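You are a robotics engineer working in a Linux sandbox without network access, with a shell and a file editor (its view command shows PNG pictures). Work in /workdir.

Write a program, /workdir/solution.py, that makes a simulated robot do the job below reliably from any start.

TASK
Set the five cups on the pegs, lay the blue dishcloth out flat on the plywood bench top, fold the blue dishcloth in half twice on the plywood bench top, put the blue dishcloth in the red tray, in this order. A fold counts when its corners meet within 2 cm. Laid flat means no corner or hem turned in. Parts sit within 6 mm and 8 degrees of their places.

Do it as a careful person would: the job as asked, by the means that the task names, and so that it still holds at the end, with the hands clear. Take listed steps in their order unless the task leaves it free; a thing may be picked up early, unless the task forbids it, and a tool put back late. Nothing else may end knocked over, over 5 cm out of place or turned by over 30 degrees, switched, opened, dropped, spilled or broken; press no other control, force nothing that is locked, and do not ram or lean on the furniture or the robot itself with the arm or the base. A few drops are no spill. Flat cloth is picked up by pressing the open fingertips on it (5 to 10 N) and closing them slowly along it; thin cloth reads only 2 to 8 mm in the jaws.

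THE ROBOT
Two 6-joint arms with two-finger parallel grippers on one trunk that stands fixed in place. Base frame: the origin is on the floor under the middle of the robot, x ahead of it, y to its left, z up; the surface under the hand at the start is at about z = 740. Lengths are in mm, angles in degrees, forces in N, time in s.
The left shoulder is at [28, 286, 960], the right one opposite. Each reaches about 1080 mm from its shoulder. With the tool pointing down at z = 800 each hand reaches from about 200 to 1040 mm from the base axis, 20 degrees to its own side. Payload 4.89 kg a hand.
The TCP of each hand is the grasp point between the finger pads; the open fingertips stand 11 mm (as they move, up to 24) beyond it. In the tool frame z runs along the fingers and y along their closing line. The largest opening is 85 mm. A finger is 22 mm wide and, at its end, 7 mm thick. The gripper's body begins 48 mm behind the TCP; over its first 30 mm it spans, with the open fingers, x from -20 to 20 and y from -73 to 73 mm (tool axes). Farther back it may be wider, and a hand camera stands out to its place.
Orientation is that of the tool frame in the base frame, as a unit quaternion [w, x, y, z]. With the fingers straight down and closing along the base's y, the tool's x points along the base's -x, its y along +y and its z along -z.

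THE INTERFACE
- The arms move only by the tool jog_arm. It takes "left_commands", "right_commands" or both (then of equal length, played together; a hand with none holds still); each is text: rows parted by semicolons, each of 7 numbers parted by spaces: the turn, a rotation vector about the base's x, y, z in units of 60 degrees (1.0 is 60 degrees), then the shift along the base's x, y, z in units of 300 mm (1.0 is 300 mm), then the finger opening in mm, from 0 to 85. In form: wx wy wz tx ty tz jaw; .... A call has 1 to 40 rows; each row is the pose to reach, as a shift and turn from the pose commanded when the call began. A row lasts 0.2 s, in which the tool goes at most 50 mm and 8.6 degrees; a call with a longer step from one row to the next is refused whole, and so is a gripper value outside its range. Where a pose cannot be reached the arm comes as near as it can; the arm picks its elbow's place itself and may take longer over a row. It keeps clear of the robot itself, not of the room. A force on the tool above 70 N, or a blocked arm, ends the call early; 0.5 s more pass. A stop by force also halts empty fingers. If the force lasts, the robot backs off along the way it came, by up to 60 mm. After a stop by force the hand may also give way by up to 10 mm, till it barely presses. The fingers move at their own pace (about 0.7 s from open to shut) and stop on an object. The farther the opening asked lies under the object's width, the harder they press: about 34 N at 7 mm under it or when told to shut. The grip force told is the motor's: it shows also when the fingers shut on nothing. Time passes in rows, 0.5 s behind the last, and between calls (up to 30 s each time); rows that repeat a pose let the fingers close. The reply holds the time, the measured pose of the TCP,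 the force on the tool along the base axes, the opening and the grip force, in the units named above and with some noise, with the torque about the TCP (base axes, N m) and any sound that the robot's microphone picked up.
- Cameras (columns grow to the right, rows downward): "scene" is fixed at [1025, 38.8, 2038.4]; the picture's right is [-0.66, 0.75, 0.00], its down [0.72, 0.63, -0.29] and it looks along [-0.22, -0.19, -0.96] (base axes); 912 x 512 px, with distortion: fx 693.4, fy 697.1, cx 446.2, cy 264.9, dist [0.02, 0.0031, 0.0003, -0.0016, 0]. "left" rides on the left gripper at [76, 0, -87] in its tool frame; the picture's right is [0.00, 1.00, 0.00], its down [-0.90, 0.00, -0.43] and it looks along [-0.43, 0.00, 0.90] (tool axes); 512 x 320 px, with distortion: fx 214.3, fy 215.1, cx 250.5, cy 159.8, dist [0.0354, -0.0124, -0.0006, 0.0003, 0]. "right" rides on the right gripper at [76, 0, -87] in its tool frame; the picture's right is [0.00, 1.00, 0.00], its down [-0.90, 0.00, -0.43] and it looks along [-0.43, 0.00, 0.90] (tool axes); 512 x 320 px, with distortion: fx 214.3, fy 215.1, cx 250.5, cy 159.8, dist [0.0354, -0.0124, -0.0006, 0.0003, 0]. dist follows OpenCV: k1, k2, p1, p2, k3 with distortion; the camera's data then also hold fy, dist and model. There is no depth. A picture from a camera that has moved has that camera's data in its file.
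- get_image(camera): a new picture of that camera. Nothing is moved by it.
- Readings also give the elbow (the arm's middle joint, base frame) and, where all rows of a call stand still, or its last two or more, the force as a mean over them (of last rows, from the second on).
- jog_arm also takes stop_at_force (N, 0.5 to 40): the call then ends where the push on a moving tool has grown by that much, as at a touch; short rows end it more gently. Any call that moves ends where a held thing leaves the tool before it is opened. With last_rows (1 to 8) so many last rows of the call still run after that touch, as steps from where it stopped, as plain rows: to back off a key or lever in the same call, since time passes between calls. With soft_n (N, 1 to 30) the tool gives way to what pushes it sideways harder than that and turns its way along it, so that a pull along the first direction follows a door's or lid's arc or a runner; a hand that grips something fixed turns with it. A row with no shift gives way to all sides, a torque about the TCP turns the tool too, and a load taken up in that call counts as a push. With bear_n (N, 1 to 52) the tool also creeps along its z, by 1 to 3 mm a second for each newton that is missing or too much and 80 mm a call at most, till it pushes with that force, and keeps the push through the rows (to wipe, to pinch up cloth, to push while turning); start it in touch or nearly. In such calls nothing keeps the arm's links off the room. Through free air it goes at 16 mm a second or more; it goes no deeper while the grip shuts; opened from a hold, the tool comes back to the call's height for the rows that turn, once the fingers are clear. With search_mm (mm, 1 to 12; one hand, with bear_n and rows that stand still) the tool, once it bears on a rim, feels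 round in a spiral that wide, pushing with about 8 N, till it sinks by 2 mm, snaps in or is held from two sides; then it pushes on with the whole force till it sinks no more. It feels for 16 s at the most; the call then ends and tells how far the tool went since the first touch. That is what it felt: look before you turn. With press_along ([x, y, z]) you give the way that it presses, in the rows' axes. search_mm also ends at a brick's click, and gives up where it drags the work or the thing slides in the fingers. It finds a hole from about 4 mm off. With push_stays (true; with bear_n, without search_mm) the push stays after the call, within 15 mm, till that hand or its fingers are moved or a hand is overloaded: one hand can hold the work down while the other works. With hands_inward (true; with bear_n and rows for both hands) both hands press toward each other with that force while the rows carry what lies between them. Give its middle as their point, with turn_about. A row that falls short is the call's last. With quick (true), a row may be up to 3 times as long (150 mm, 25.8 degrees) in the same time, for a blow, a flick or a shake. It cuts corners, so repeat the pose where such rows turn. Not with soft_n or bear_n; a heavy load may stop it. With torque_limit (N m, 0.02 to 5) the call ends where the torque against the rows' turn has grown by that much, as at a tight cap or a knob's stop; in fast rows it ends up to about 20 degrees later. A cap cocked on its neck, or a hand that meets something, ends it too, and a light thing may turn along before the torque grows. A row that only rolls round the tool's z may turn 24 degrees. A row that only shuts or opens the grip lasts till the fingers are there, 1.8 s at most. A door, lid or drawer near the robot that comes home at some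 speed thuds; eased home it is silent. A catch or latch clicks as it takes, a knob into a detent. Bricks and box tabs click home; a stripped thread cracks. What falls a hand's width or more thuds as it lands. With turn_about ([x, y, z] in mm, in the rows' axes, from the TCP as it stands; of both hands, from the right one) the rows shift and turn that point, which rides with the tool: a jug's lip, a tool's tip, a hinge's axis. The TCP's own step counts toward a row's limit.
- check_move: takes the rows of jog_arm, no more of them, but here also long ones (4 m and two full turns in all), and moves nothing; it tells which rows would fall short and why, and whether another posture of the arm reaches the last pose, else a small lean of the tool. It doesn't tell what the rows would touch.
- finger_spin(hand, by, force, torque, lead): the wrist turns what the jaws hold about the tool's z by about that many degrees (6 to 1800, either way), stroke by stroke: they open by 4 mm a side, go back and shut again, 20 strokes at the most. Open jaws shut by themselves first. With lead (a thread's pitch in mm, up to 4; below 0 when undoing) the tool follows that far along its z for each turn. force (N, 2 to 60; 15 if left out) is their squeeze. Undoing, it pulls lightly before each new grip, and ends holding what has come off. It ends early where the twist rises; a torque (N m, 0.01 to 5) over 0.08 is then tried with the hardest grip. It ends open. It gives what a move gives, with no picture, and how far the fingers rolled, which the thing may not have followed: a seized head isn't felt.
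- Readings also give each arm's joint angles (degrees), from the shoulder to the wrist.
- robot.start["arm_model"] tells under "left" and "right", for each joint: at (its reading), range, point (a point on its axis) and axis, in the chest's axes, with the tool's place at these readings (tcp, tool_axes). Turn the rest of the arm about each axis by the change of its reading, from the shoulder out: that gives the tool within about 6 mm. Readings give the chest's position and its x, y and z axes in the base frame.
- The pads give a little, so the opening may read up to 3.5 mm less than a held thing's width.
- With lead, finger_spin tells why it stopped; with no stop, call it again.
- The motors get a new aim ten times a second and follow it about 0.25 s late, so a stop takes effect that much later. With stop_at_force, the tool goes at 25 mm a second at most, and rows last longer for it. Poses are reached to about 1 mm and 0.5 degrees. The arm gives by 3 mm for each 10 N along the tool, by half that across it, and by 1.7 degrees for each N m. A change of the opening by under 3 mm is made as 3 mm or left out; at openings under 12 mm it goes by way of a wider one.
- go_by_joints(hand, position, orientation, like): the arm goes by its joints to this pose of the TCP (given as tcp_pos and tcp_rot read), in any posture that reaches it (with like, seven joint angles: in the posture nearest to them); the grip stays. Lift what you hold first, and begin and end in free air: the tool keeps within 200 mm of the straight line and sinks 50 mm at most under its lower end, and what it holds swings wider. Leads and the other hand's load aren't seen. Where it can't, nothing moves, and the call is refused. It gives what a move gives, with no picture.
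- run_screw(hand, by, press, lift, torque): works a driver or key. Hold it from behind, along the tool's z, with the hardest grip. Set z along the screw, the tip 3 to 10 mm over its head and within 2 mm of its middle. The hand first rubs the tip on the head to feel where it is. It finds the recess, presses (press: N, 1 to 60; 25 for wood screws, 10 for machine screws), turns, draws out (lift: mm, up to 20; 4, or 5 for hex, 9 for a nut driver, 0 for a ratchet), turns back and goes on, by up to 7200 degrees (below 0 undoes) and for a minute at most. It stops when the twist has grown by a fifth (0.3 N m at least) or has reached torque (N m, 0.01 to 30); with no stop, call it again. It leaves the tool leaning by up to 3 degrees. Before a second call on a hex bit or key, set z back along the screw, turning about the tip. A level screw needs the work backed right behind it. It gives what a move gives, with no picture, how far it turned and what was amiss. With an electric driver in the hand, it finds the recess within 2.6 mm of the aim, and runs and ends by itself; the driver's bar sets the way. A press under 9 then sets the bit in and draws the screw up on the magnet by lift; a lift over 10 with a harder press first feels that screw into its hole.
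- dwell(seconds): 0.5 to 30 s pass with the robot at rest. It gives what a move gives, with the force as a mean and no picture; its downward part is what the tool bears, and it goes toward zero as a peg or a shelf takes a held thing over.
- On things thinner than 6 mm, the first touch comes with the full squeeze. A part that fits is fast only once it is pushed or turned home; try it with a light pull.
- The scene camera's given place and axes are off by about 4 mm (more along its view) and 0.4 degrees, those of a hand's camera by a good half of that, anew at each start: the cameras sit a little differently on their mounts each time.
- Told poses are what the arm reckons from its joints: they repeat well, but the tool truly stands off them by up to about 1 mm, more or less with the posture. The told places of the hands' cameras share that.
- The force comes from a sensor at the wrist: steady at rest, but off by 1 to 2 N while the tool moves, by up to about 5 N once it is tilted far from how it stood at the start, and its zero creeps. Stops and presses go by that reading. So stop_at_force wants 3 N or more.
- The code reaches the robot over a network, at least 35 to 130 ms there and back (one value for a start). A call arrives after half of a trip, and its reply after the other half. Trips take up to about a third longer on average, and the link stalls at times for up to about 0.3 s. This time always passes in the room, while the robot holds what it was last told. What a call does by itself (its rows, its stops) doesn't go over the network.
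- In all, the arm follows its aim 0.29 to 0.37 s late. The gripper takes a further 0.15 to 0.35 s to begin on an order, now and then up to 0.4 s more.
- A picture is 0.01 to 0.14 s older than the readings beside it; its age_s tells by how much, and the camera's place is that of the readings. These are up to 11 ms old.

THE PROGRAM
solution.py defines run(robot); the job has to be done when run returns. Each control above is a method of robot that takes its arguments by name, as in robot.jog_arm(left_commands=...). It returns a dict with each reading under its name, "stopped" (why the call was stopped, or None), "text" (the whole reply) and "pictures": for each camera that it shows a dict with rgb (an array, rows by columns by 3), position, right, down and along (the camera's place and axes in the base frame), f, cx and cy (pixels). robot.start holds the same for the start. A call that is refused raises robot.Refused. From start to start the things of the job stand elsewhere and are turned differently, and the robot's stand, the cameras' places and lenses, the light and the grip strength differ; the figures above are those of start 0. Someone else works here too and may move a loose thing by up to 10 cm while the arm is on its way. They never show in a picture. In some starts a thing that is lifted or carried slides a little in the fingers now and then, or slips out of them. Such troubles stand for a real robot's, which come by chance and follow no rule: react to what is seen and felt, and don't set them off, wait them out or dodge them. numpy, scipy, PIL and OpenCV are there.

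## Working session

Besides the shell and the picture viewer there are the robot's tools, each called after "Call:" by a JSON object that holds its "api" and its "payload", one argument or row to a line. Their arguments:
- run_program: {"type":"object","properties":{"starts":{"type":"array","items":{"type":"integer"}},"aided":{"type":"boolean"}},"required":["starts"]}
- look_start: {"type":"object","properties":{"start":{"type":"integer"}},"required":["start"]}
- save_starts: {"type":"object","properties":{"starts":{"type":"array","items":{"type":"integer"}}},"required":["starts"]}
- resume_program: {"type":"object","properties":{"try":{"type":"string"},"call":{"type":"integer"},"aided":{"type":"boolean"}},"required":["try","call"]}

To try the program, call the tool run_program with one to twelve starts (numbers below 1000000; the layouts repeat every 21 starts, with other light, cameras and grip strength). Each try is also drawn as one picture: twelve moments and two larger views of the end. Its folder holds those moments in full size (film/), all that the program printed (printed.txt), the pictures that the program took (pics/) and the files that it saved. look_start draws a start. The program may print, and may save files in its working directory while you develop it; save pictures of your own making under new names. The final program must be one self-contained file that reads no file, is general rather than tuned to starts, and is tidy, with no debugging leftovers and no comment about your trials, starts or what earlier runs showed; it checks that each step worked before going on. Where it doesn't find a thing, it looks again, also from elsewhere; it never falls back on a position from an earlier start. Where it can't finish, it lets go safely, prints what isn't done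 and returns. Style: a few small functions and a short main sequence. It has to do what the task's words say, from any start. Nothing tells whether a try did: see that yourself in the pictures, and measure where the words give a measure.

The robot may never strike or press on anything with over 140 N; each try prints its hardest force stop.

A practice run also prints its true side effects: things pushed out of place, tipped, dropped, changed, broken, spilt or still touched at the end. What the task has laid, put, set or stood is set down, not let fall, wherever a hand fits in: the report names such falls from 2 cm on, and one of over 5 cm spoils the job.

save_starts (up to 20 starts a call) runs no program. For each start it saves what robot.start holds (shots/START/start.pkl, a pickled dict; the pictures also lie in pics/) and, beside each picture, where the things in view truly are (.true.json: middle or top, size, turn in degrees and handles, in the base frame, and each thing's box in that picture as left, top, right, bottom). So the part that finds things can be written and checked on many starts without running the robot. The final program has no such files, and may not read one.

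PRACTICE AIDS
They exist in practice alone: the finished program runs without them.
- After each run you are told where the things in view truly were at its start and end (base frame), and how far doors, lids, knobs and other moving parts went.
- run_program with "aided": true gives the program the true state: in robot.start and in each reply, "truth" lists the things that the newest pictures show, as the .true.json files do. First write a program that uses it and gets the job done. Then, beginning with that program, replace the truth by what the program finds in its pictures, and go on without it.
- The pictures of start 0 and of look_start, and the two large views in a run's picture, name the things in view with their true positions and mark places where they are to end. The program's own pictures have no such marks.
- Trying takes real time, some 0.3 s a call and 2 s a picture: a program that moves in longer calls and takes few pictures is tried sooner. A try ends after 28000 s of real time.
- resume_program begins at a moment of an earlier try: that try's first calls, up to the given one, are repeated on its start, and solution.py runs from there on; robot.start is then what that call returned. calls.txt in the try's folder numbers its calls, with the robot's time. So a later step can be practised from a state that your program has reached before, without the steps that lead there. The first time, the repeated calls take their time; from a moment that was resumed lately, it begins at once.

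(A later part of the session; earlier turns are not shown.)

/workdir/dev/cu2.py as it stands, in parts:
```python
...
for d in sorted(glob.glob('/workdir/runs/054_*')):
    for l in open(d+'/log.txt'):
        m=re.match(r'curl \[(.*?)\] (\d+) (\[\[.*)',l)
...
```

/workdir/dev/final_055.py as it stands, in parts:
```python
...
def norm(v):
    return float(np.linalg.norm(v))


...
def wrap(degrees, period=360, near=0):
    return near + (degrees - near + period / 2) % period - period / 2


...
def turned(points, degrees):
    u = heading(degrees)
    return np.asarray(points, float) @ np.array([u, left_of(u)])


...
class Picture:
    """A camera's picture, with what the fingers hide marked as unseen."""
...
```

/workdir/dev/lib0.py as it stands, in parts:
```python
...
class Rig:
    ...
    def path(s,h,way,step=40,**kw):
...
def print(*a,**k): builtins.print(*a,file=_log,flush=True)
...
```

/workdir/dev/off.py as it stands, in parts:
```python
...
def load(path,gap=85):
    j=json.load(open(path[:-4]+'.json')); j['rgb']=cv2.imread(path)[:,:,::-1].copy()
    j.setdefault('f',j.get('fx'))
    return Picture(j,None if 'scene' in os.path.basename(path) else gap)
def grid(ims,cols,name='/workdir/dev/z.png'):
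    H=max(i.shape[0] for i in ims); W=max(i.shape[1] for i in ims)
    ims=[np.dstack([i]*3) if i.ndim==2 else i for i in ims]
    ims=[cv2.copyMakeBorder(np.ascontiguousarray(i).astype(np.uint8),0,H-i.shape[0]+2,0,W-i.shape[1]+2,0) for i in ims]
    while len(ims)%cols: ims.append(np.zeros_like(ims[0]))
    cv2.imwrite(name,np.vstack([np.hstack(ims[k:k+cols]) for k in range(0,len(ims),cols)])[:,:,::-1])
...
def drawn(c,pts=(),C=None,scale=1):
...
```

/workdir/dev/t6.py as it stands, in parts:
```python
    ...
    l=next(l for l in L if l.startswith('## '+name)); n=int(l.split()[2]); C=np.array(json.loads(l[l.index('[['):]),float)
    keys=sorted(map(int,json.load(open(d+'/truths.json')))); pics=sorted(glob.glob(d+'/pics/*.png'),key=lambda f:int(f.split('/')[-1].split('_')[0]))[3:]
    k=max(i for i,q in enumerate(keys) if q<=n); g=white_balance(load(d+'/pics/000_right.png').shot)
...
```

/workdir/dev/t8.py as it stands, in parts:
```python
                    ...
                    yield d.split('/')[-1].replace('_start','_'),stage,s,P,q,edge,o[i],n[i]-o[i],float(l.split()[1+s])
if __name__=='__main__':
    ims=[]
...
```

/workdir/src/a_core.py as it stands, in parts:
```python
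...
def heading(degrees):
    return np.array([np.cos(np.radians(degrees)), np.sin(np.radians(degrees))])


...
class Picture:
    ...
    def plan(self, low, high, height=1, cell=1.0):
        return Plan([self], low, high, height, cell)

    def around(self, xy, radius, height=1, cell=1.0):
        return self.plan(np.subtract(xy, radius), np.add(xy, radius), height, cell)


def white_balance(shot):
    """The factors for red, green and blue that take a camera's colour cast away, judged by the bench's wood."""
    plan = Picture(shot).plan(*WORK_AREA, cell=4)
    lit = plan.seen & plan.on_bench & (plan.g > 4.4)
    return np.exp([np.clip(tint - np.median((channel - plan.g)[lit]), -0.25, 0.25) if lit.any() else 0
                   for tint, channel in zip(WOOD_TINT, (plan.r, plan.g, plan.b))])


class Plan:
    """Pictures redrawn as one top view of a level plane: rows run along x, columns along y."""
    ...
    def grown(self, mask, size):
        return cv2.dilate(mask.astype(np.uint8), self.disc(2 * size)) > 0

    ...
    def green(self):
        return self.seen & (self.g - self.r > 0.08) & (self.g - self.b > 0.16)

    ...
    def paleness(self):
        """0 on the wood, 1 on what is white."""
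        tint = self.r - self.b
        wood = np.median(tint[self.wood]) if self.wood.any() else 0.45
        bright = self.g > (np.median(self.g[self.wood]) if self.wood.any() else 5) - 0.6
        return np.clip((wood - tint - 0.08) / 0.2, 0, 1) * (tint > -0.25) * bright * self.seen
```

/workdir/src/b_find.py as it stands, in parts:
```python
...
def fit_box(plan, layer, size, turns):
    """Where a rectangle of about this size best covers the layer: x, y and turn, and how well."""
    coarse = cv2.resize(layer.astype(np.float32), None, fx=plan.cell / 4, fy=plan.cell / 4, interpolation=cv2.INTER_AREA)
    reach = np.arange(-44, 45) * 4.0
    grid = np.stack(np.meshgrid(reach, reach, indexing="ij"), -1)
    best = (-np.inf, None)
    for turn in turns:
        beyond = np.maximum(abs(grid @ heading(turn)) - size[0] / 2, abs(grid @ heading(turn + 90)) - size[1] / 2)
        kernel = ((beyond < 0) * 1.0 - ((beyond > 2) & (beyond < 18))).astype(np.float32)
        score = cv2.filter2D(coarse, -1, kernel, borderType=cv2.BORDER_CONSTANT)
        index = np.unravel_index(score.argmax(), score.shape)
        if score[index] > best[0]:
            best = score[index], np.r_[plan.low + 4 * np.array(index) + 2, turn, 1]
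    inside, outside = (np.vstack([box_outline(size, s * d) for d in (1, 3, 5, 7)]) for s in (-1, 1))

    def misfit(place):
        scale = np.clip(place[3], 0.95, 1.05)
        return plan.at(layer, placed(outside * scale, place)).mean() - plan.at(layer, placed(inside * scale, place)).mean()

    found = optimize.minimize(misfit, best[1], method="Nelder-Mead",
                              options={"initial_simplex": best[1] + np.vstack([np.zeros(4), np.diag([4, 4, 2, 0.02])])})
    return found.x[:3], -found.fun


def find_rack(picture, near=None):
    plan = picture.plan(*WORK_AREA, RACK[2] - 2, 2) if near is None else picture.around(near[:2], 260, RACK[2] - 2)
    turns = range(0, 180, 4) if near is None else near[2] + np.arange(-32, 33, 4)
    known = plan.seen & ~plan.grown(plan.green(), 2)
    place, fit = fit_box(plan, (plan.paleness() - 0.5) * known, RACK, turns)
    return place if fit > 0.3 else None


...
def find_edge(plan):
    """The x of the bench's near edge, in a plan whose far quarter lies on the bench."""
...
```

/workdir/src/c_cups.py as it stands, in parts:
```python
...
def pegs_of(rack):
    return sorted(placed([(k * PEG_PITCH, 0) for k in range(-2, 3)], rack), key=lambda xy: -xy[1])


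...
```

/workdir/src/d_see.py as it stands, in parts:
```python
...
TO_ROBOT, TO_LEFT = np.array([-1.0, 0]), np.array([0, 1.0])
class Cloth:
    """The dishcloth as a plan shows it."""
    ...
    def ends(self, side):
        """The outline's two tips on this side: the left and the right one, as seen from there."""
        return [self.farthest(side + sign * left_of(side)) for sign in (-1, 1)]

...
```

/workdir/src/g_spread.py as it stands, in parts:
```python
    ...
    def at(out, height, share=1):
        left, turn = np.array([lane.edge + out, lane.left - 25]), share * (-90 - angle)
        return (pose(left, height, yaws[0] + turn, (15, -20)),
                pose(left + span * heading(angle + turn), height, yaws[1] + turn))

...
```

```bash
cd /workdir; ls runs/055_start132/pics | grep -c png; ls runs/055_start132/pics | grep png | tail -30 | tr '\n' ' '; ls runs/055_start134/pics | grep -c png; ls dev; cat dev/t10.py | head -40
```

```text
67
136_scene.png 138_right.png 140_right.png 142_right.png 145_right.png 147_right.png 149_right.png 151_right.png 153_right.png 156_right.png 158_scene.png 160_right.png 162_right.png 164_right.png 166_right.png 169_right.png 171_right.png 173_right.png 175_right.png 177_right.png 179_scene.png 181_right.png 183_right.png 185_right.png 187_right.png 190_right.png 192_right.png 194_right.png 196_right.png 198_right.png 480
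common.py
cu.py
cu2.py
e1.py
e10.py
e11.py
e12.py
e13.py
e14.py
e15.py
e16.py
e17.py
e18.py
e19.py
e2.py
e20.py
e21.py
e22.py
e3.py
e4.py
e5.py
e6.py
e7.py
e8.py
e9.py
f1.py
f2.py
f3.py
f4.py
fe.py
final_055.py
fs.py
geo.py
kin.py
last.sh
lg.sh
lib0.py
m0.png
m1.png
m1.py
m2.png
m2.py
m3.png
m3.py
m4.py
m5.py
m6.py
mk.sh
mont.py
off.py
old_e_handle.py
old_g_fold.py
pd.py
pp.py
r.sh
r2.sh
sh.py
show.py
sum.sh
t1.py
t10.py
t2.py
t3.py
t4.py
t5.py
t6.py
t7.py
t8.py
t9.py
v.py
wrap.py
x1.py
x2.py
x3.py
x4.py
x5.py
x6.py
x7.py
z.png
z.py
z1.png
z2.png
z2.py
z_0.png
z_1.png
import sys; sys.path.insert(0,'/workdir/dev'); from t8 import *
R=[]
for name,stage,s,P,q,edge,o,dn,gap in cases(sys.argv[1:]):
    c=Cloth(P.around(q,90)); k=np.linalg.norm(c.corners()-q,axis=1).argmin()
    inward=(dn[0]+dn[1]*(1 if s else -1))/1.414
    near=np.linalg.norm(c.points-q,axis=1)<18
    R.append((c.shortfalls()[k],name,stage[:2],s,o[2],inward,near.sum()))
print(len(R))
for r in sorted(R,reverse=True)[:22]: print('%.1f %s %s %d z%.0f in%.0f area %d'%r)
print()
for r in sorted(R,key=lambda r:-r[-1])[:16]: print('%.1f %s %s %d z%.0f in%.0f area %d'%r)
print(np.percentile([r[-1] for r in R],[10,50,75,90]))
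```

```bash
cd /workdir; cat dev/off.py | head -30; cat dev/mont.py | head -20; python3 - <<'E'
import cv2,numpy as np
d='runs/055_start132/pics/'
a=cv2.imread(d+'179_scene.png'); b=[cv2.imread(d+f) for f in('198_right.png','192_right.png','194_right.png')]
a=cv2.resize(a,(570,320))
top=np.hstack([a,b[0]]); bot=np.hstack([b[1],b[2]]); bot=cv2.copyMakeBorder(bot,0,0,0,top.shape[1]-bot.shape[1],0)
cv2.imwrite('dev/z.png',np.vstack([top,bot]))
E
```

```text
# offline helpers
import glob,json,pickle,os,sys
_src=''.join(open(f).read() for f in sorted(glob.glob('/workdir/src/[a-y]_*.py')))
exec(compile(_src,'src','exec'),globals())
np.set_printoptions(precision=1,suppress=True,linewidth=200)
def load(path,gap=85):
    j=json.load(open(path[:-4]+'.json')); j['rgb']=cv2.imread(path)[:,:,::-1].copy()
    j.setdefault('f',j.get('fx'))
    return Picture(j,None if 'scene' in os.path.basename(path) else gap)
def grid(ims,cols,name='/workdir/dev/z.png'):
    H=max(i.shape[0] for i in ims); W=max(i.shape[1] for i in ims)
    ims=[np.dstack([i]*3) if i.ndim==2 else i for i in ims]
    ims=[cv2.copyMakeBorder(np.ascontiguousarray(i).astype(np.uint8),0,H-i.shape[0]+2,0,W-i.shape[1]+2,0) for i in ims]
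    while len(ims)%cols: ims.append(np.zeros_like(ims[0]))
    cv2.imwrite(name,np.vstack([np.hstack(ims[k:k+cols]) for k in range(0,len(ims),cols)])[:,:,::-1])
def up(a): return np.ascontiguousarray(a[::-1,::-1])   # plan -> x up, y left
def drawn(c,pts=(),C=None,scale=1):
    pl=c.plan; im=pl.rgb.copy()
    if c.found:
        im[c.mask&~(cv2.erode(c.mask.astype(np.uint8),np.ones((3,3)))>0)]=(255,255,0)
    im=up(im); im=cv2.resize(im,None,fx=scale,fy=scale,interpolation=cv2.INTER_AREA)
    def ix(q): i=((np.array(pl.xy.shape[:2])-1)-(np.array(q[:2])-pl.low)/pl.cell)*scale; return int(i[1]),int(i[0])
    for q in pts: cv2.circle(im,ix(q),4,(0,255,0),1)
    for k,q in enumerate(C if C is not None else []): cv2.circle(im,ix(q),2,(255,0,0),-1); cv2.putText(im,str(k),ix(q),0,0.5,(255,0,0),1)
    return im
import pickle,numpy as np,cv2,json
for g in range(4):
    ims=[]
    for s in range(g*6,g*6+6):
        d=pickle.load(open(f'shots/{s}/start.pkl','rb'))
        im=d['pictures']['scene']['rgb'].copy()
        cv2.putText(im,str(s),(10,30),0,1,(255,0,0),2)
        ims.append(im)
    m=np.vstack([np.hstack(ims[i:i+2]) for i in (0,2,4)])
    cv2.imwrite(f'dev/m{g}.png',m[:,:,::-1])
for s in range(40):
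    d=pickle.load(open(f'shots/{s}/start.pkl','rb'))
    t=json.load(open(f'shots/{s}/pics/000_scene.true.json'))['things']
    print(s,'L',d['left_tcp_pos'],'R',d['right_tcp_pos'],'cam',d['pictures']['scene']['position'], d['chest position'])
    if s>22: continue
    for th in t:
        if th['name'] in('cup drainer','plywood bench top','cloth tray') or 'cloth' in th['name']:
            print('    ',{k:v for k,v in th.items() if k not in('box','corners')})
    print('    ',[ (th['name'],th['centre'][:2],th['size'],th['tilt']) for th in t if 'cup' in th['name'] and 'drainer' not in th['name']][0], [th['centre'][:2] for th in t if 'cup' in th['name'] and 'drainer' not in th['name']])
```

View /workdir/dev/z.png

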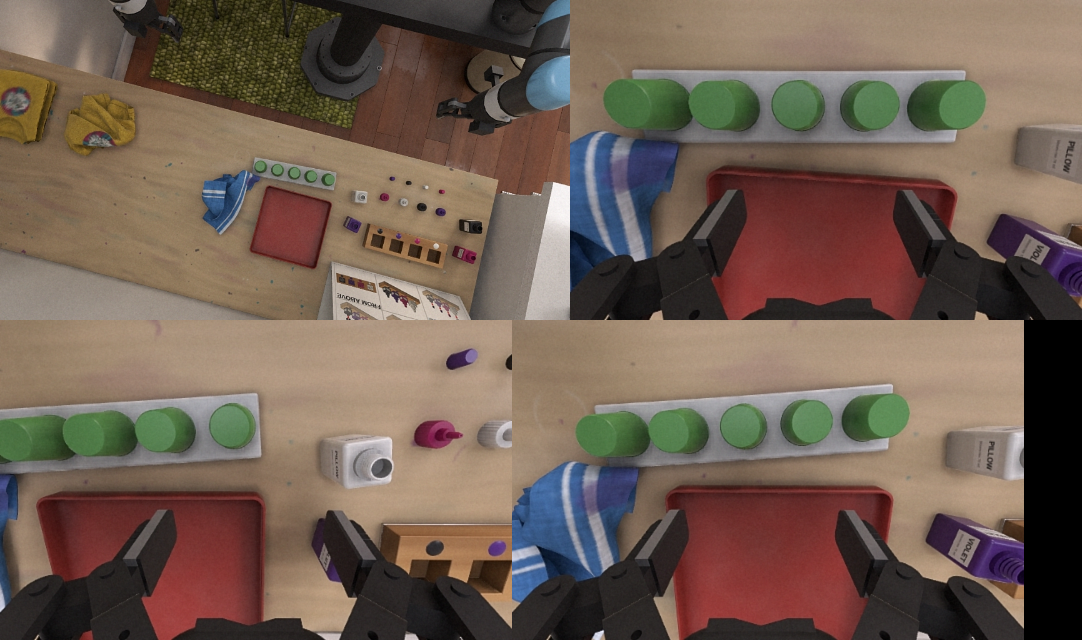

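```bash
cd /workdir; cat > dev/r1.py <<'E'
import sys; sys.path.insert(0,'/workdir/dev'); from off import *
d='runs/055_start132/pics/'
for f in sorted(glob.glob(d+'*right.png')):
    P=load(f); 
    if abs(P.eye[2]-940)>3: continue
    r=find_rack(P,np.array([730,-128,94.]))
    if r is None: print(f[-13:],None); continue
    tops=P.around(r[:2],160,52); ring=np.array([8*heading(a) for a in range(0,360,45)])
    print(f[-13:],P.eye,r,[round(float(tops.at(tops.green(),peg+ring).mean()),1) for peg in pegs_of(r)])
P=load(d+'198_right.png'); pl=P.around((730,-128),200,10); known=pl.seen&~pl.grown(pl.green(),2)
grid([up(pl.rgb),up(((pl.paleness()-.5)*known+.5)*255)],2)
E
python3 dev/r1.py
```

```text
005_right.png [ 732.5 -128.8  940.1] [ 727.8 -127.7   93.9] [0.0, 0.0, 0.0, 0.0, 0.0]
010_right.png [ 727.4 -127.5  940. ] [ 728.1 -127.9   93.9] [0.0, 0.0, 0.0, 0.0, 0.0]
013_right.png [646.8  10.8 941.1] [ 726.4 -126.9   93.9] [0.0, 0.0, 0.0, 0.0, 0.0]
027_right.png [ 728.2 -127.3  940. ] [ 728.1 -127.9   93.9] [1.0, 0.0, 0.0, 0.0, 0.0]
029_right.png [621.  -70.8 940.7] [ 727.  -144.1   93.8] [0.5, 0.0, 0.0, 0.0, 0.0]
042_right.png [ 728.5 -126.9  940.6] [ 728.  -128.1   93.8] [1.0, 1.0, 0.0, 0.0, 0.0]
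045_right.png [ 615.8 -154.4  940.9] [723.9 -94.7  94.1] [0.0, 0.0, 0.0, 0.0, 0.0]
058_right.png [ 728.9 -127.1  940.8] [ 728.1 -128.    93.9] [1.0, 1.0, 1.0, 0.0, 0.0]
061_right.png [ 645.  -291.8  940.4] [ 727.1 -128.9   93.5] [0.0, 0.0, 0.8, 0.0, 0.0]
074_right.png [ 728.2 -127.2  940.9] [ 728.  -128.    93.8] [1.0, 1.0, 1.0, 1.0, 0.0]
077_right.png None
089_right.png [ 728.4 -128.1  940.9] [ 726.8 -111.8   93.9] [0.4, 0.8, 0.4, 1.0, 1.0]
112_right.png [ 726.4 -101.7  939.9] [ 726.7 -111.2   93.9] [0.4, 0.5, 0.6, 1.0, 1.0]
134_right.png [ 726.7 -106.9  940.8] [ 726.4 -106.8   93.9] [0.2, 0.5, 0.4, 1.0, 1.0]
156_right.png [ 726.8 -109.7  940.4] [ 726.6 -107.9   94. ] [0.4, 0.7, 0.4, 1.0, 1.0]
177_right.png [ 727.4 -106.9  940.4] [ 726.9 -111.2   93.8] [0.4, 0.6, 0.6, 1.0, 1.0]
198_right.png [ 727.4 -109.5  940.1] [ 726.6 -107.3   93.9] [0.4, 0.5, 0.4, 1.0, 1.0]
```

View /workdir/dev/z.png

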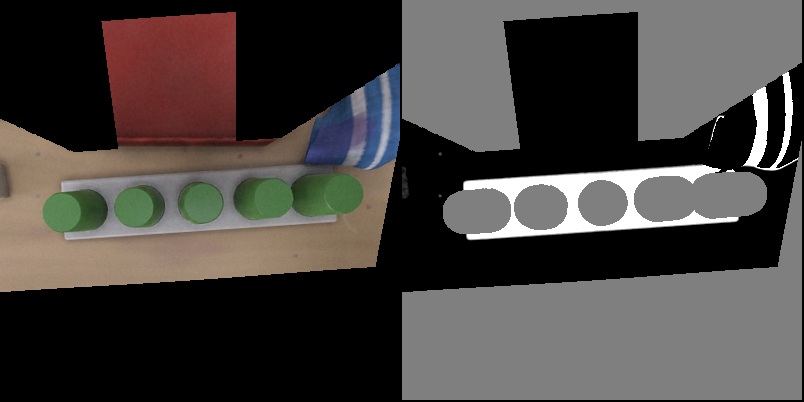

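```bash
cd /workdir; cat > dev/seq.py <<'E'
# seq.py RUN_startS first last [cols] : the hand pictures of a stretch
import sys; sys.path.insert(0,'/workdir/dev'); from off import *
fs=sorted(glob.glob(f'/workdir/runs/{sys.argv[1]}/pics/*.png'),key=lambda f:int(os.path.basename(f).split('_')[0]))
fs=[f for f in fs if int(sys.argv[2])<=int(os.path.basename(f).split('_')[0])<=int(sys.argv[3])]; ims=[]
w=int(sys.argv[5]) if len(sys.argv)>5 else 300
for f in fs:
    im=cv2.resize(cv2.imread(f)[:,:,::-1],(w,w*5//8),interpolation=cv2.INTER_AREA).copy(); cv2.putText(im,os.path.basename(f)[:-4],(3,14),0,0.5,(255,255,0),1); ims.append(im)
grid(ims,int(sys.argv[4]) if len(sys.argv)>4 else 5)
E
python3 dev/seq.py 055_start134 1800 2200 5; ls runs/055_start134/pics | grep png | sort -n | tail -3
```

```text
1735_right.png
1737_right.png
1739_right.pngTraceback (most recent call last):
  File "/workdir/dev/seq.py", line 8, in <module>
    grid(ims,int(sys.argv[4]) if len(sys.argv)>4 else 5)
    ~~~~^^^^^^^^^^^^^^^^^^^^^^^^^^^^^^^^^^^^^^^^^^^^^^^^
  File "/workdir/dev/off.py", line 11, in grid
    H=max(i.shape[0] for i in ims); W=max(i.shape[1] for i in ims)
ValueError: max() iterable argument is empty
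```

```bash
cd /workdir; python3 dev/seq.py 055_start134 1640 1739 5 280
```

```text
(no output)
```

View /workdir/dev/z.png

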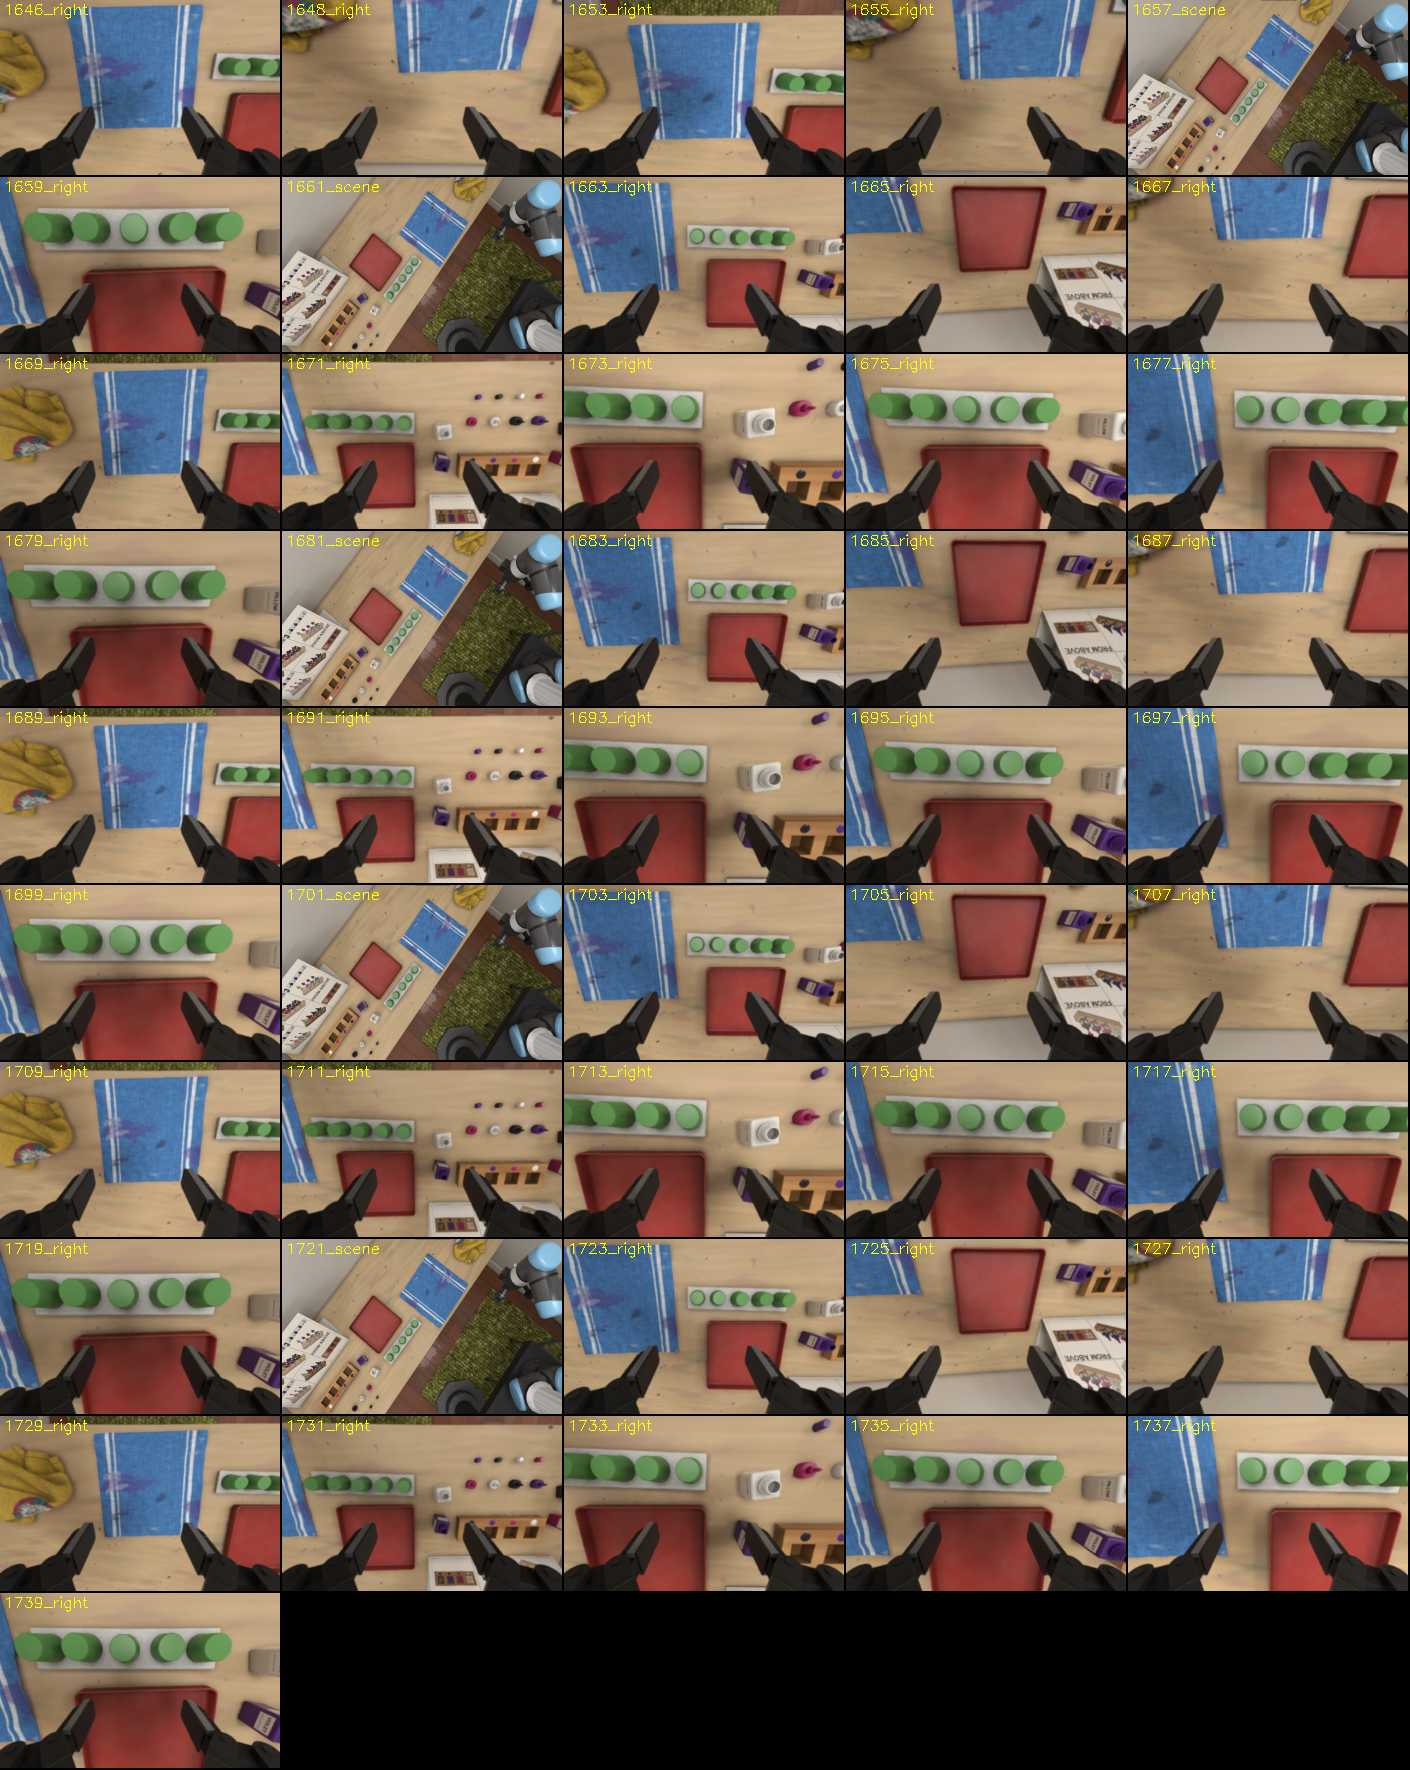

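```bash
cd /workdir; python3 dev/seq.py 055_start134 1570 1645 6 250
```

```text
(no output)
```

View /workdir/dev/z.png

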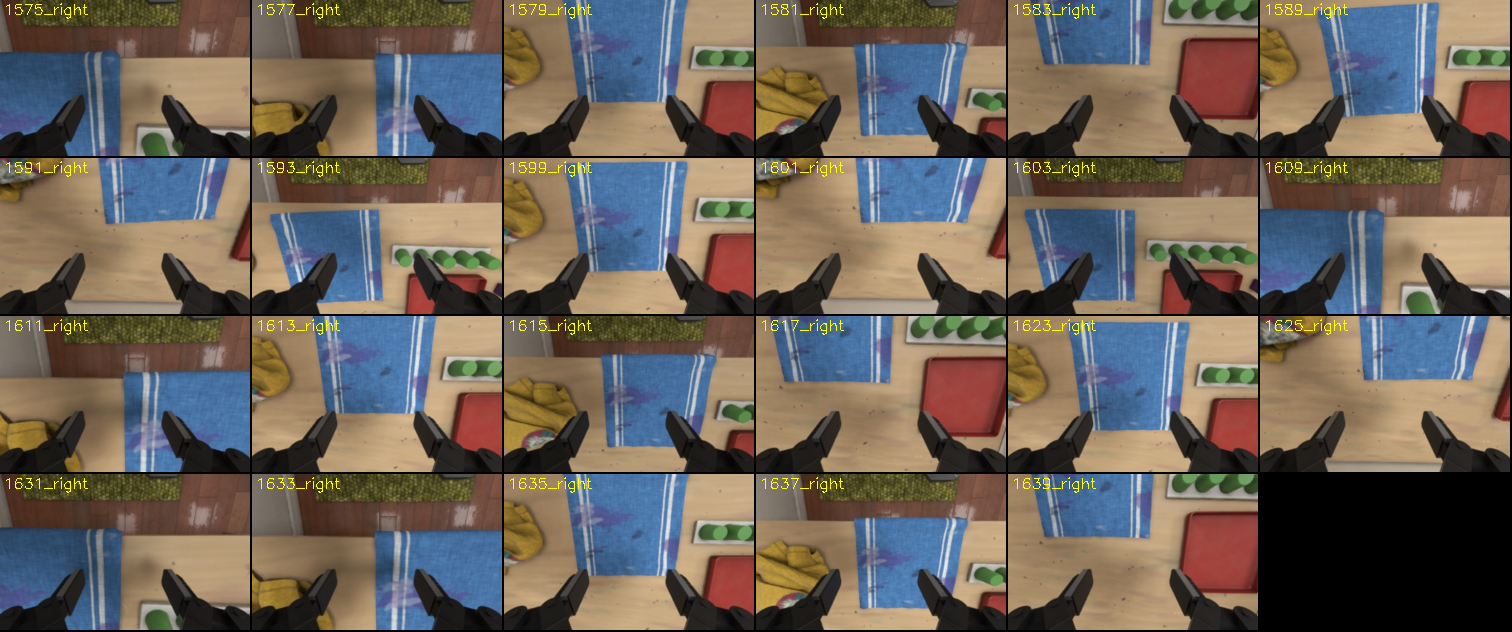

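```bash
cd /workdir; cat > dev/r2.py <<'E'
import sys; sys.path.insert(0,'/workdir/dev'); from off import *
d=f'runs/{sys.argv[1]}/pics/'
fs=sorted(glob.glob(d+'*right.png'),key=lambda f:int(os.path.basename(f).split('_')[0]))
gains=white_balance(load(d+'../../../shots/0/pics/000_right.png').shot) if 0 else 1
n=0
for i,f in enumerate(fs):
    P=load(f)
    if abs(P.eye[2]-910)<3 and P.eye[0]<590:
        e=find_edge(P.plan((540,P.eye[1]-110),(620,P.eye[1]+110),0))
        c=Cloth(P.around(P.eye[:2],90)); k=int(P.eye[1]<-440 and True)
        far=''
        if k:
            Q=load(fs[i+1]); cc=Cloth(Q.plan((500,-700),(1000,-200),3,1.5))
            if cc.found and abs(Q.eye[2]-1040)<3: far=np.array(cc.ends(-TO_ROBOT))[:,0]
        print(os.path.basename(f)[:-10],P.eye[:2],'edge',e,c.ends(TO_ROBOT)[k] if c.found else None,far); n+=1
        if n>int(sys.argv[2]): break
E
python3 dev/r2.py 055_start134 24; echo; python3 dev/r2.py 055_start138 50
```

```text
289 [ 589.9 -283.2] edge 576.5 [ 589.9 -285.2] 
291 [ 589.4 -583.6] edge 575.5 [ 587.4 -578.6] 
297 [ 569.3 -281.8] edge 576.5 [ 571.3 -285.8] 
299 [ 566.2 -583.1] edge 576.5 [ 570.2 -579.1] [855.5 852.5]
320 [ 565.6 -277. ] edge 576.5 [ 571.6 -283. ] 
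322 [ 564.  -577.9] edge 576.5 [ 569.  -576.9] [797. 854.]
351 [ 563.8 -289. ] edge 576.5 [ 570.8 -292. ] 
353 [ 560.2 -589.4] edge 576.5 [ 568.2 -586.4] [800.  849.5]
403 [ 567.9 -289.6] edge 577.5 [ 571.9 -293.6] 
405 [ 568.  -589.5] edge 576.5 [ 570.  -586.5] [855.5 852.5]
428 [ 565.1 -287.2] edge 577.5 [ 571.1 -289.2] 
430 [ 564.3 -582.3] edge 576.5 [ 569.3 -583.3] [852.5 852.5]
450 [ 563.9 -286.7] edge 576.5 [ 570.9 -290.7] 
452 [ 559.9 -585.9] edge 576.5 [ 567.9 -583.9] [795.5 851. ]
501 [ 567.8 -285. ] edge 576.5 [ 572.8 -290. ] 
503 [ 568.6 -585.2] edge 576.5 [ 569.6 -583.2] [857. 857.]
524 [ 566.  -284.5] edge 577.5 [ 572.  -287.5] 
526 [ 564.6 -582.5] edge 576.5 [ 568.6 -580.5] [800.  855.5]
547 [ 562.4 -285.6] edge 577.5 [ 571.4 -284.6] 
549 [ 562.1 -582. ] edge 576.5 [ 568.1 -580. ] [798.5 797. ]
597 [ 567.5 -283.2] edge 577.5 [ 571.5 -286.2] 
599 [ 567.4 -581. ] edge 576.5 [ 569.4 -579. ] [855.5 852.5]
620 [ 566.4 -284.4] edge 576.5 [ 572.4 -284.4] 
622 [ 562.8 -580.9] edge 577.5 [ 569.8 -578.9] [800.  855.5]
642 [ 564.  -283.3] edge 577.5 [ 571.  -284.3] 

239 [ 562.2 -346.8] edge 576.5 [ 560.2 -347.8] 
241 [ 563.8 -640.9] edge 575.5 [ 567.8 -635.9] [888.5 890. ]
256 [ 564.5 -302.4] edge 576.5 [ 564.5 -303.4] 
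259 [ 568.  -599.6] edge 575.5 [ 565.  -594.6] 
546 [ 569.2 -338.5] edge 576.5 [ 571.2 -340.5] 
548 [ 562.5 -637.3] edge 575.5 [ 562.5 -635.3] [840.5 840.5]
574 [ 563.5 -300.6] edge 576.5 [ 569.5 -301.6] 
576 [ 563.3 -599.2] edge 575.5 [ 562.3 -596.2] [755.  744.5]
624 [ 566.6 -306.4] edge 576.5 [ 572.6 -308.4] 
626 [ 564.8 -603.9] edge 576.5 [ 559.8 -599.9] [836.  780.5]
646 [ 562.7 -309.5] edge 576.5 [ 568.7 -310.5] 
648 [ 564.6 -604.8] edge 575.5 [ 560.6 -602.8] [755.  747.5]
735 [ 566.2 -299. ] edge 576.5 [ 564.2 -299. ] 
737 [ 566.4 -591.8] edge 575.5 [ 566.4 -589.8] [753.5 753.5]
785 [ 568.1 -279.1] edge 576.5 [ 565.1 -267.1] 
787 [ 563.1 -563.8] edge 575.5 [ 561.1 -561.8] [755.  753.5]
883 [ 566.9 -298.3] edge 576.5 [ 567.9 -303.3] 
885 [ 565.8 -594.6] edge 575.5 [ 577.8 -591.6] [798.5 798.5]
906 [ 560.9 -297.3] edge 576.5 [ 559.9 -299.3] 
908 [ 565.9 -589.8] edge 575.5 [ 581.9 -589.8] [783.5 782. ]
928 [ 558.9 -298.2] edge 575.5 [ 561.9 -298.2] 
930 [ 561.4 -590.4] edge 575.5 [ 565.4 -589.4] [732.5 734. ]
975 [ 565.2 -299.7] edge 576.5 [ 559.2 -303.7] 
977 [ 566.1 -594.3] edge None [ 573.1 -592.3] [783.5 785. ]
1005 [ 564.  -305.8] edge 576.5 [ 564.  -308.8] 
1007 [ 562.1 -604.1] edge 576.5 [ 570.1 -599.1] [785. 785.]
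1036 [ 554.6 -302.1] edge 575.5 [ 564.6 -305.1] 
1038 [ 565.6 -600.2] edge 575.5 [ 565.6 -596.2] [725.  735.5]
1105 [ 567.6 -305.9] edge 576.5 [ 558.6 -305.9] 
1107 [ 565.3 -598.3] edge None [ 573.3 -595.3] [780.5 780.5]
1127 [ 564.6 -307.7] edge 576.5 [ 554.6 -305.7] 
1129 [ 561.9 -596.3] edge 574.5 [ 586.9 -595.3] [797. 797.]
1150 [ 561.8 -305.7] edge 576.5 [ 556.8 -308.7] 
1152 [ 558.8 -595.8] edge 574.5 [ 584.8 -593.8] [795.5 795.5]
1187 [ 566.1 -306.3] edge 576.5 [ 556.1 -310.3] 
1189 [ 566.3 -602.2] edge 574.5 [ 579.3 -600.2] [783.5 783.5]
1217 [ 559.2 -306.7] edge 575.5 [ 559.2 -314.7] 
1219 [ 566.2 -602.4] edge None [ 579.2 -600.4] [783.5 785. ]
1248 [ 558. -305.] edge 575.5 [ 563. -312.] 
1250 [ 561.6 -601.5] edge None [ 576.6 -599.5] [783.5 783.5]
1451 [ 567. -294.] edge 576.5 [ 562. -293.] 
1453 [ 565.2 -590.6] edge 575.5 [ 565.2 -583.6] [755.  753.5]
1504 [ 566.6 -292.1] edge 576.5 [ 567.6 -285.1] 
1506 [ 565.5 -586.8] edge 574.5 [ 559.5 -580.8] 
1541 [ 563.8 -313.4] edge 576.5 [ 555.8 -314.4] 
1543 [ 564.4 -458.4] edge 575.5 [ 556.4 -457.4] 
1571 [ 561.  -315.5] edge 576.5 [ 554.  -318.5] 
1573 [ 561.9 -464.9] edge 575.5 [ 554.9 -463.9] 
```

```bash
cd /workdir; cat > dev/sv.py <<'E'
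# sv.py RUN_startS first last [every] : the surveys of a stretch, as plans
import sys; sys.path.insert(0,'/workdir/dev'); from off import *
num=lambda f:int(os.path.basename(f).split('_')[0])
fs=[f for f in sorted(glob.glob(f'/workdir/runs/{sys.argv[1]}/pics/*right.png'),key=num) if int(sys.argv[2])<=num(f)<=int(sys.argv[3])]
groups=[];last=-9
for f in fs:
    z=json.load(open(f[:-4]+'.json'))['position'][2]
    if z<1000: last=-9; continue
    if num(f)-last>2: groups.append([])
    groups[-1].append(f); last=num(f)
ims=[];was=-99
for g in groups:
    if num(g[0])-was<int(sys.argv[4]): continue
    was=num(g[-1])
    c=Cloth(Plan([load(f) for f in g],(540,-680),(1000,-220),3,1.5))
    im=drawn(c,scale=0.55); cv2.putText(im,str(num(g[0])),(3,12),0,0.45,(255,255,255),1); ims.append(im)
grid(ims,9)
E
python3 dev/sv.py 055_start138 80 1600 12
```

```text
(no output)
```

View /workdir/dev/z.png

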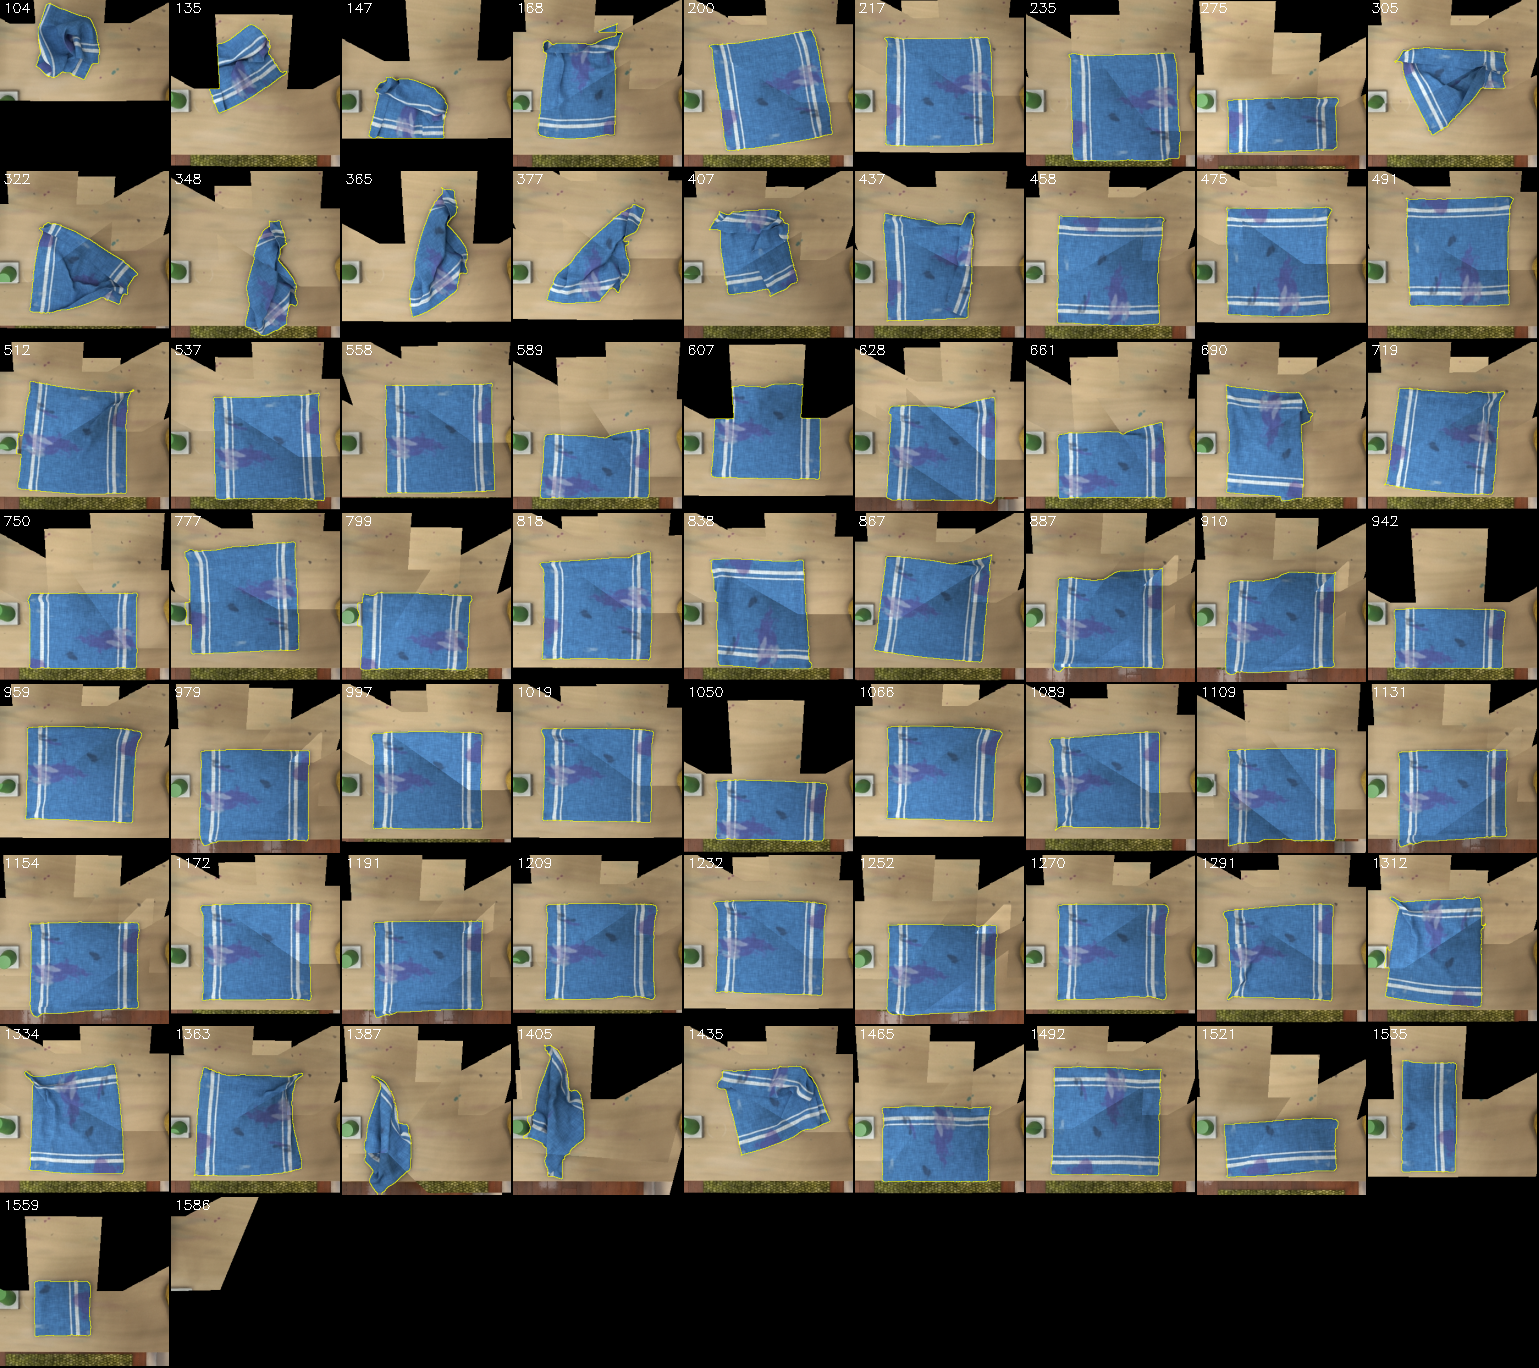

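```bash
cd /workdir; cat > dev/r3.py <<'E'
# drainer fit over all saved close-ups: old against new
import sys; sys.path.insert(0,'/workdir/dev'); from off import *
from multiprocessing import Pool
import types
old={}; exec(open('/workdir/dev/final_055.py').read(),old)
def cases():
    for d in sorted(glob.glob('/workdir/runs/04[6-9]_*')+glob.glob('/workdir/runs/05[0-4]_*')):
        if not os.path.exists(d+'/truths.json'): continue
        T=json.load(open(d+'/truths.json')); L=open(d+'/log.txt').read()
        fs=sorted(glob.glob(d+'/pics/*.png'),key=lambda f:int(os.path.basename(f).split('_')[0]))
        ps=[l.split()[0][1:] for l in L.split('\n') if l.startswith('  p')]
        fs=[f for f in fs if not os.path.basename(f).startswith('000')]
        if len(fs)!=len(ps): continue
        for f,n in zip(fs,ps):
            if 'scene' in f: continue
            j=json.load(open(f[:-4]+'.json')); t=[t for t in T[n] if 'drainer' in t['name']]
            if t and abs(j['position'][2]-940)<3 and norm(np.subtract(j['position'][:2],t[0]['centre'][:2]))<25: yield f,np.r_[t[0]['centre'][:2],t[0]['turn']]
    for s,t in ((132,(730,-128,94)),(134,(726,-123,88))):
        for f in glob.glob(f'/workdir/runs/055_start{s}/pics/*right.png'):
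            j=json.load(open(f[:-4]+'.json'))
            if abs(j['position'][2]-940)<3 and norm(np.subtract(j['position'][:2],t[:2]))<35: yield f,np.array(t,float)
def one(c):
    f,t=c; P=load(f); g=white_balance(load(os.path.dirname(f)+'/000_right.png').shot) if os.path.exists(os.path.dirname(f)+'/000_right.png') else 1
    P=Picture(P.shot,85,g); out=[]
    for fn in (old['find_rack'],find_rack):
        r=fn(P,np.r_[P.eye[:2],t[2]]); out.append(np.r_[99,99,99] if r is None else np.r_[turned(r[:2]-t[:2],-t[2]),wrap(r[2]-t[2],180)])
    return f[14:],*out
if __name__=='__main__':
    C=list(cases()); R=Pool(os.cpu_count()).map(one,C); print(len(R))
    for k in (1,2):
        E=np.abs([r[k] for r in R]); print('old new'.split()[k-1],np.percentile(E,[50,90,99,100],axis=0).T.ravel(),(E[:,0]>6).sum())
    for r in R:
        if abs(r[2][0])>5 or abs(r[2][1])>5: print(*r)
E
python3 - <<'E'
import json,glob
T=json.load(open('/workdir/runs/054_start117/truths.json')); print([t for v in T.values() for t in v if 'drainer' in t['name']][0])
p='/workdir/src/b_find.py'; s=open(p).read()
old=s[s.index("    found = optimize.minimize(misfit, best[1]"):s.index("def find_rack")]
new='''    place = best[1]
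    for _ in range(2):
        place = min((place + np.r_[slide * heading(place[2]), 0, 0] for slide in range(-40, 41, 2)), key=misfit)
        simplex = place + np.vstack([np.zeros(4), np.diag([4, 4, 2, 0.02])])
        place = optimize.minimize(misfit, place, method="Nelder-Mead", options={"initial_simplex": simplex}).x
    return place[:3], -misfit(place)


'''
open(p,'w').write(s.replace(old,new))
E
ls runs/054_start117/pics | head -4; nproc; time python3 dev/r3.py | tail -30
```

```text
{'name': 'cup drainer', 'centre': [723.0, -137.0, 761.0], 'size': [275.0, 60.0, 42.0], 'yaw': -89.0, 'tilt': 0, 'foot_top_z': [740.0, 782.0]}
000_left.json
000_left.png
000_right.json
000_right.png
2Traceback (most recent call last):
  File "/workdir/dev/r3.py", line 29, in <module>
    C=list(cases()); R=Pool(os.cpu_count()).map(one,C); print(len(R))
  File "/workdir/dev/r3.py", line 17, in cases
    if t and abs(j['position'][2]-940)<3 and norm(np.subtract(j['position'][:2],t[0]['centre'][:2]))<25: yield f,np.r_[t[0]['centre'][:2],t[0]['turn']]
                                                                                                                                          ~~~~^^^^^^^^
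KeyError: 'turn'

real	0m0.652s
user	0m0.787s
sys	0m0.043s
```

```bash
cd /workdir; sed -i "s/t\[0\]\['turn'\]/t[0]['yaw']/" dev/r3.py; time OMP_NUM_THREADS=1 python3 dev/r3.py | tail -30
```

```text
666
old [ 1.1  2.8 20.1 26.8  1.3  2.9  4.9  5.7  0.2  0.5  0.6  0.7] 20
new [1.1 2.7 3.9 4.6 1.3 2.9 4.9 5.7 0.2 0.5 0.7 0.7] 0
051_start77/pics/010_left.png [-0.2  5.7 -0.2] [-0.2  5.7 -0.2]
051_start77/pics/025_left.png [ 0.6  5.3 -0.4] [ 0.6  5.3 -0.4]
054_start120/pics/010_right.png [-0.2  5.  -0.2] [-0.2  5.  -0.2]
054_start120/pics/027_right.png [-0.3  5.   0.4] [-0.2  5.   0.4]
054_start120/pics/044_right.png [-0.1  5.   0.1] [-0.1  5.   0.1]
real	1m32.022s
user	2m29.647s
sys	0m17.231s
```

```bash
cd /workdir; cat > dev/r4.py <<'E'
import sys; sys.path.insert(0,'/workdir/dev'); from off import *
R=[]
for d in sorted(glob.glob('/workdir/runs/04[6-9]_*')+glob.glob('/workdir/runs/05*_*')):
    if not os.path.exists(d+'/truths.json'): continue
    T=json.load(open(d+'/truths.json'))
    for v in reversed(list(T.values())):
        r=[t for t in v if 'drainer' in t['name']]; c=[t for t in v if 'dosing' in t['name']]
        if r and len(c)==5 and all(t['centre'][2]>768 for t in c):
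            rack=np.r_[r[0]['centre'][:2],r[0]['yaw']]
            e=[min(norm(t['centre'][:2]-p) for p in pegs_of(rack)) for t in c]; R.append((max(e),d[14:],np.round(e,1),[t['tilt'] for t in c])); break
print(len(R),np.percentile([r[0] for r in R],[50,90,100]))
for r in sorted(R,key=lambda r:-r[0])[:6]: print(r)
E
python3 dev/r4.py
```

```text
71 [2.8 3.6 4.1]
(4.123105625617661, '052_start109', array([4.1, 3.2, 3.6, 3.2, 1.4]), [0, 0, 0, 0, 0])
(4.024800752652108, '051_start81', array([2.5, 2.4, 3.6, 2.8, 4. ]), [0, 0, 0, 0, 0])
(4.0, '049_start59', array([2.2, 1. , 2.2, 2.2, 4. ]), [0, 0, 0, 0, 0])
(3.678416108744213, '054_start120', array([2.7, 3.2, 2.8, 3.7, 1.9]), [0, 0, 0, 0, 0])
(3.654717921935557, '051_start68', array([3.6, 3.7, 3. , 3.3, 2.8]), [0, 0, 0, 0, 0])
(3.636913300278246, '048_start2', array([3.6, 3.2, 2. , 2.2, 1.4]), [0, 0, 0, 0, 0])
```

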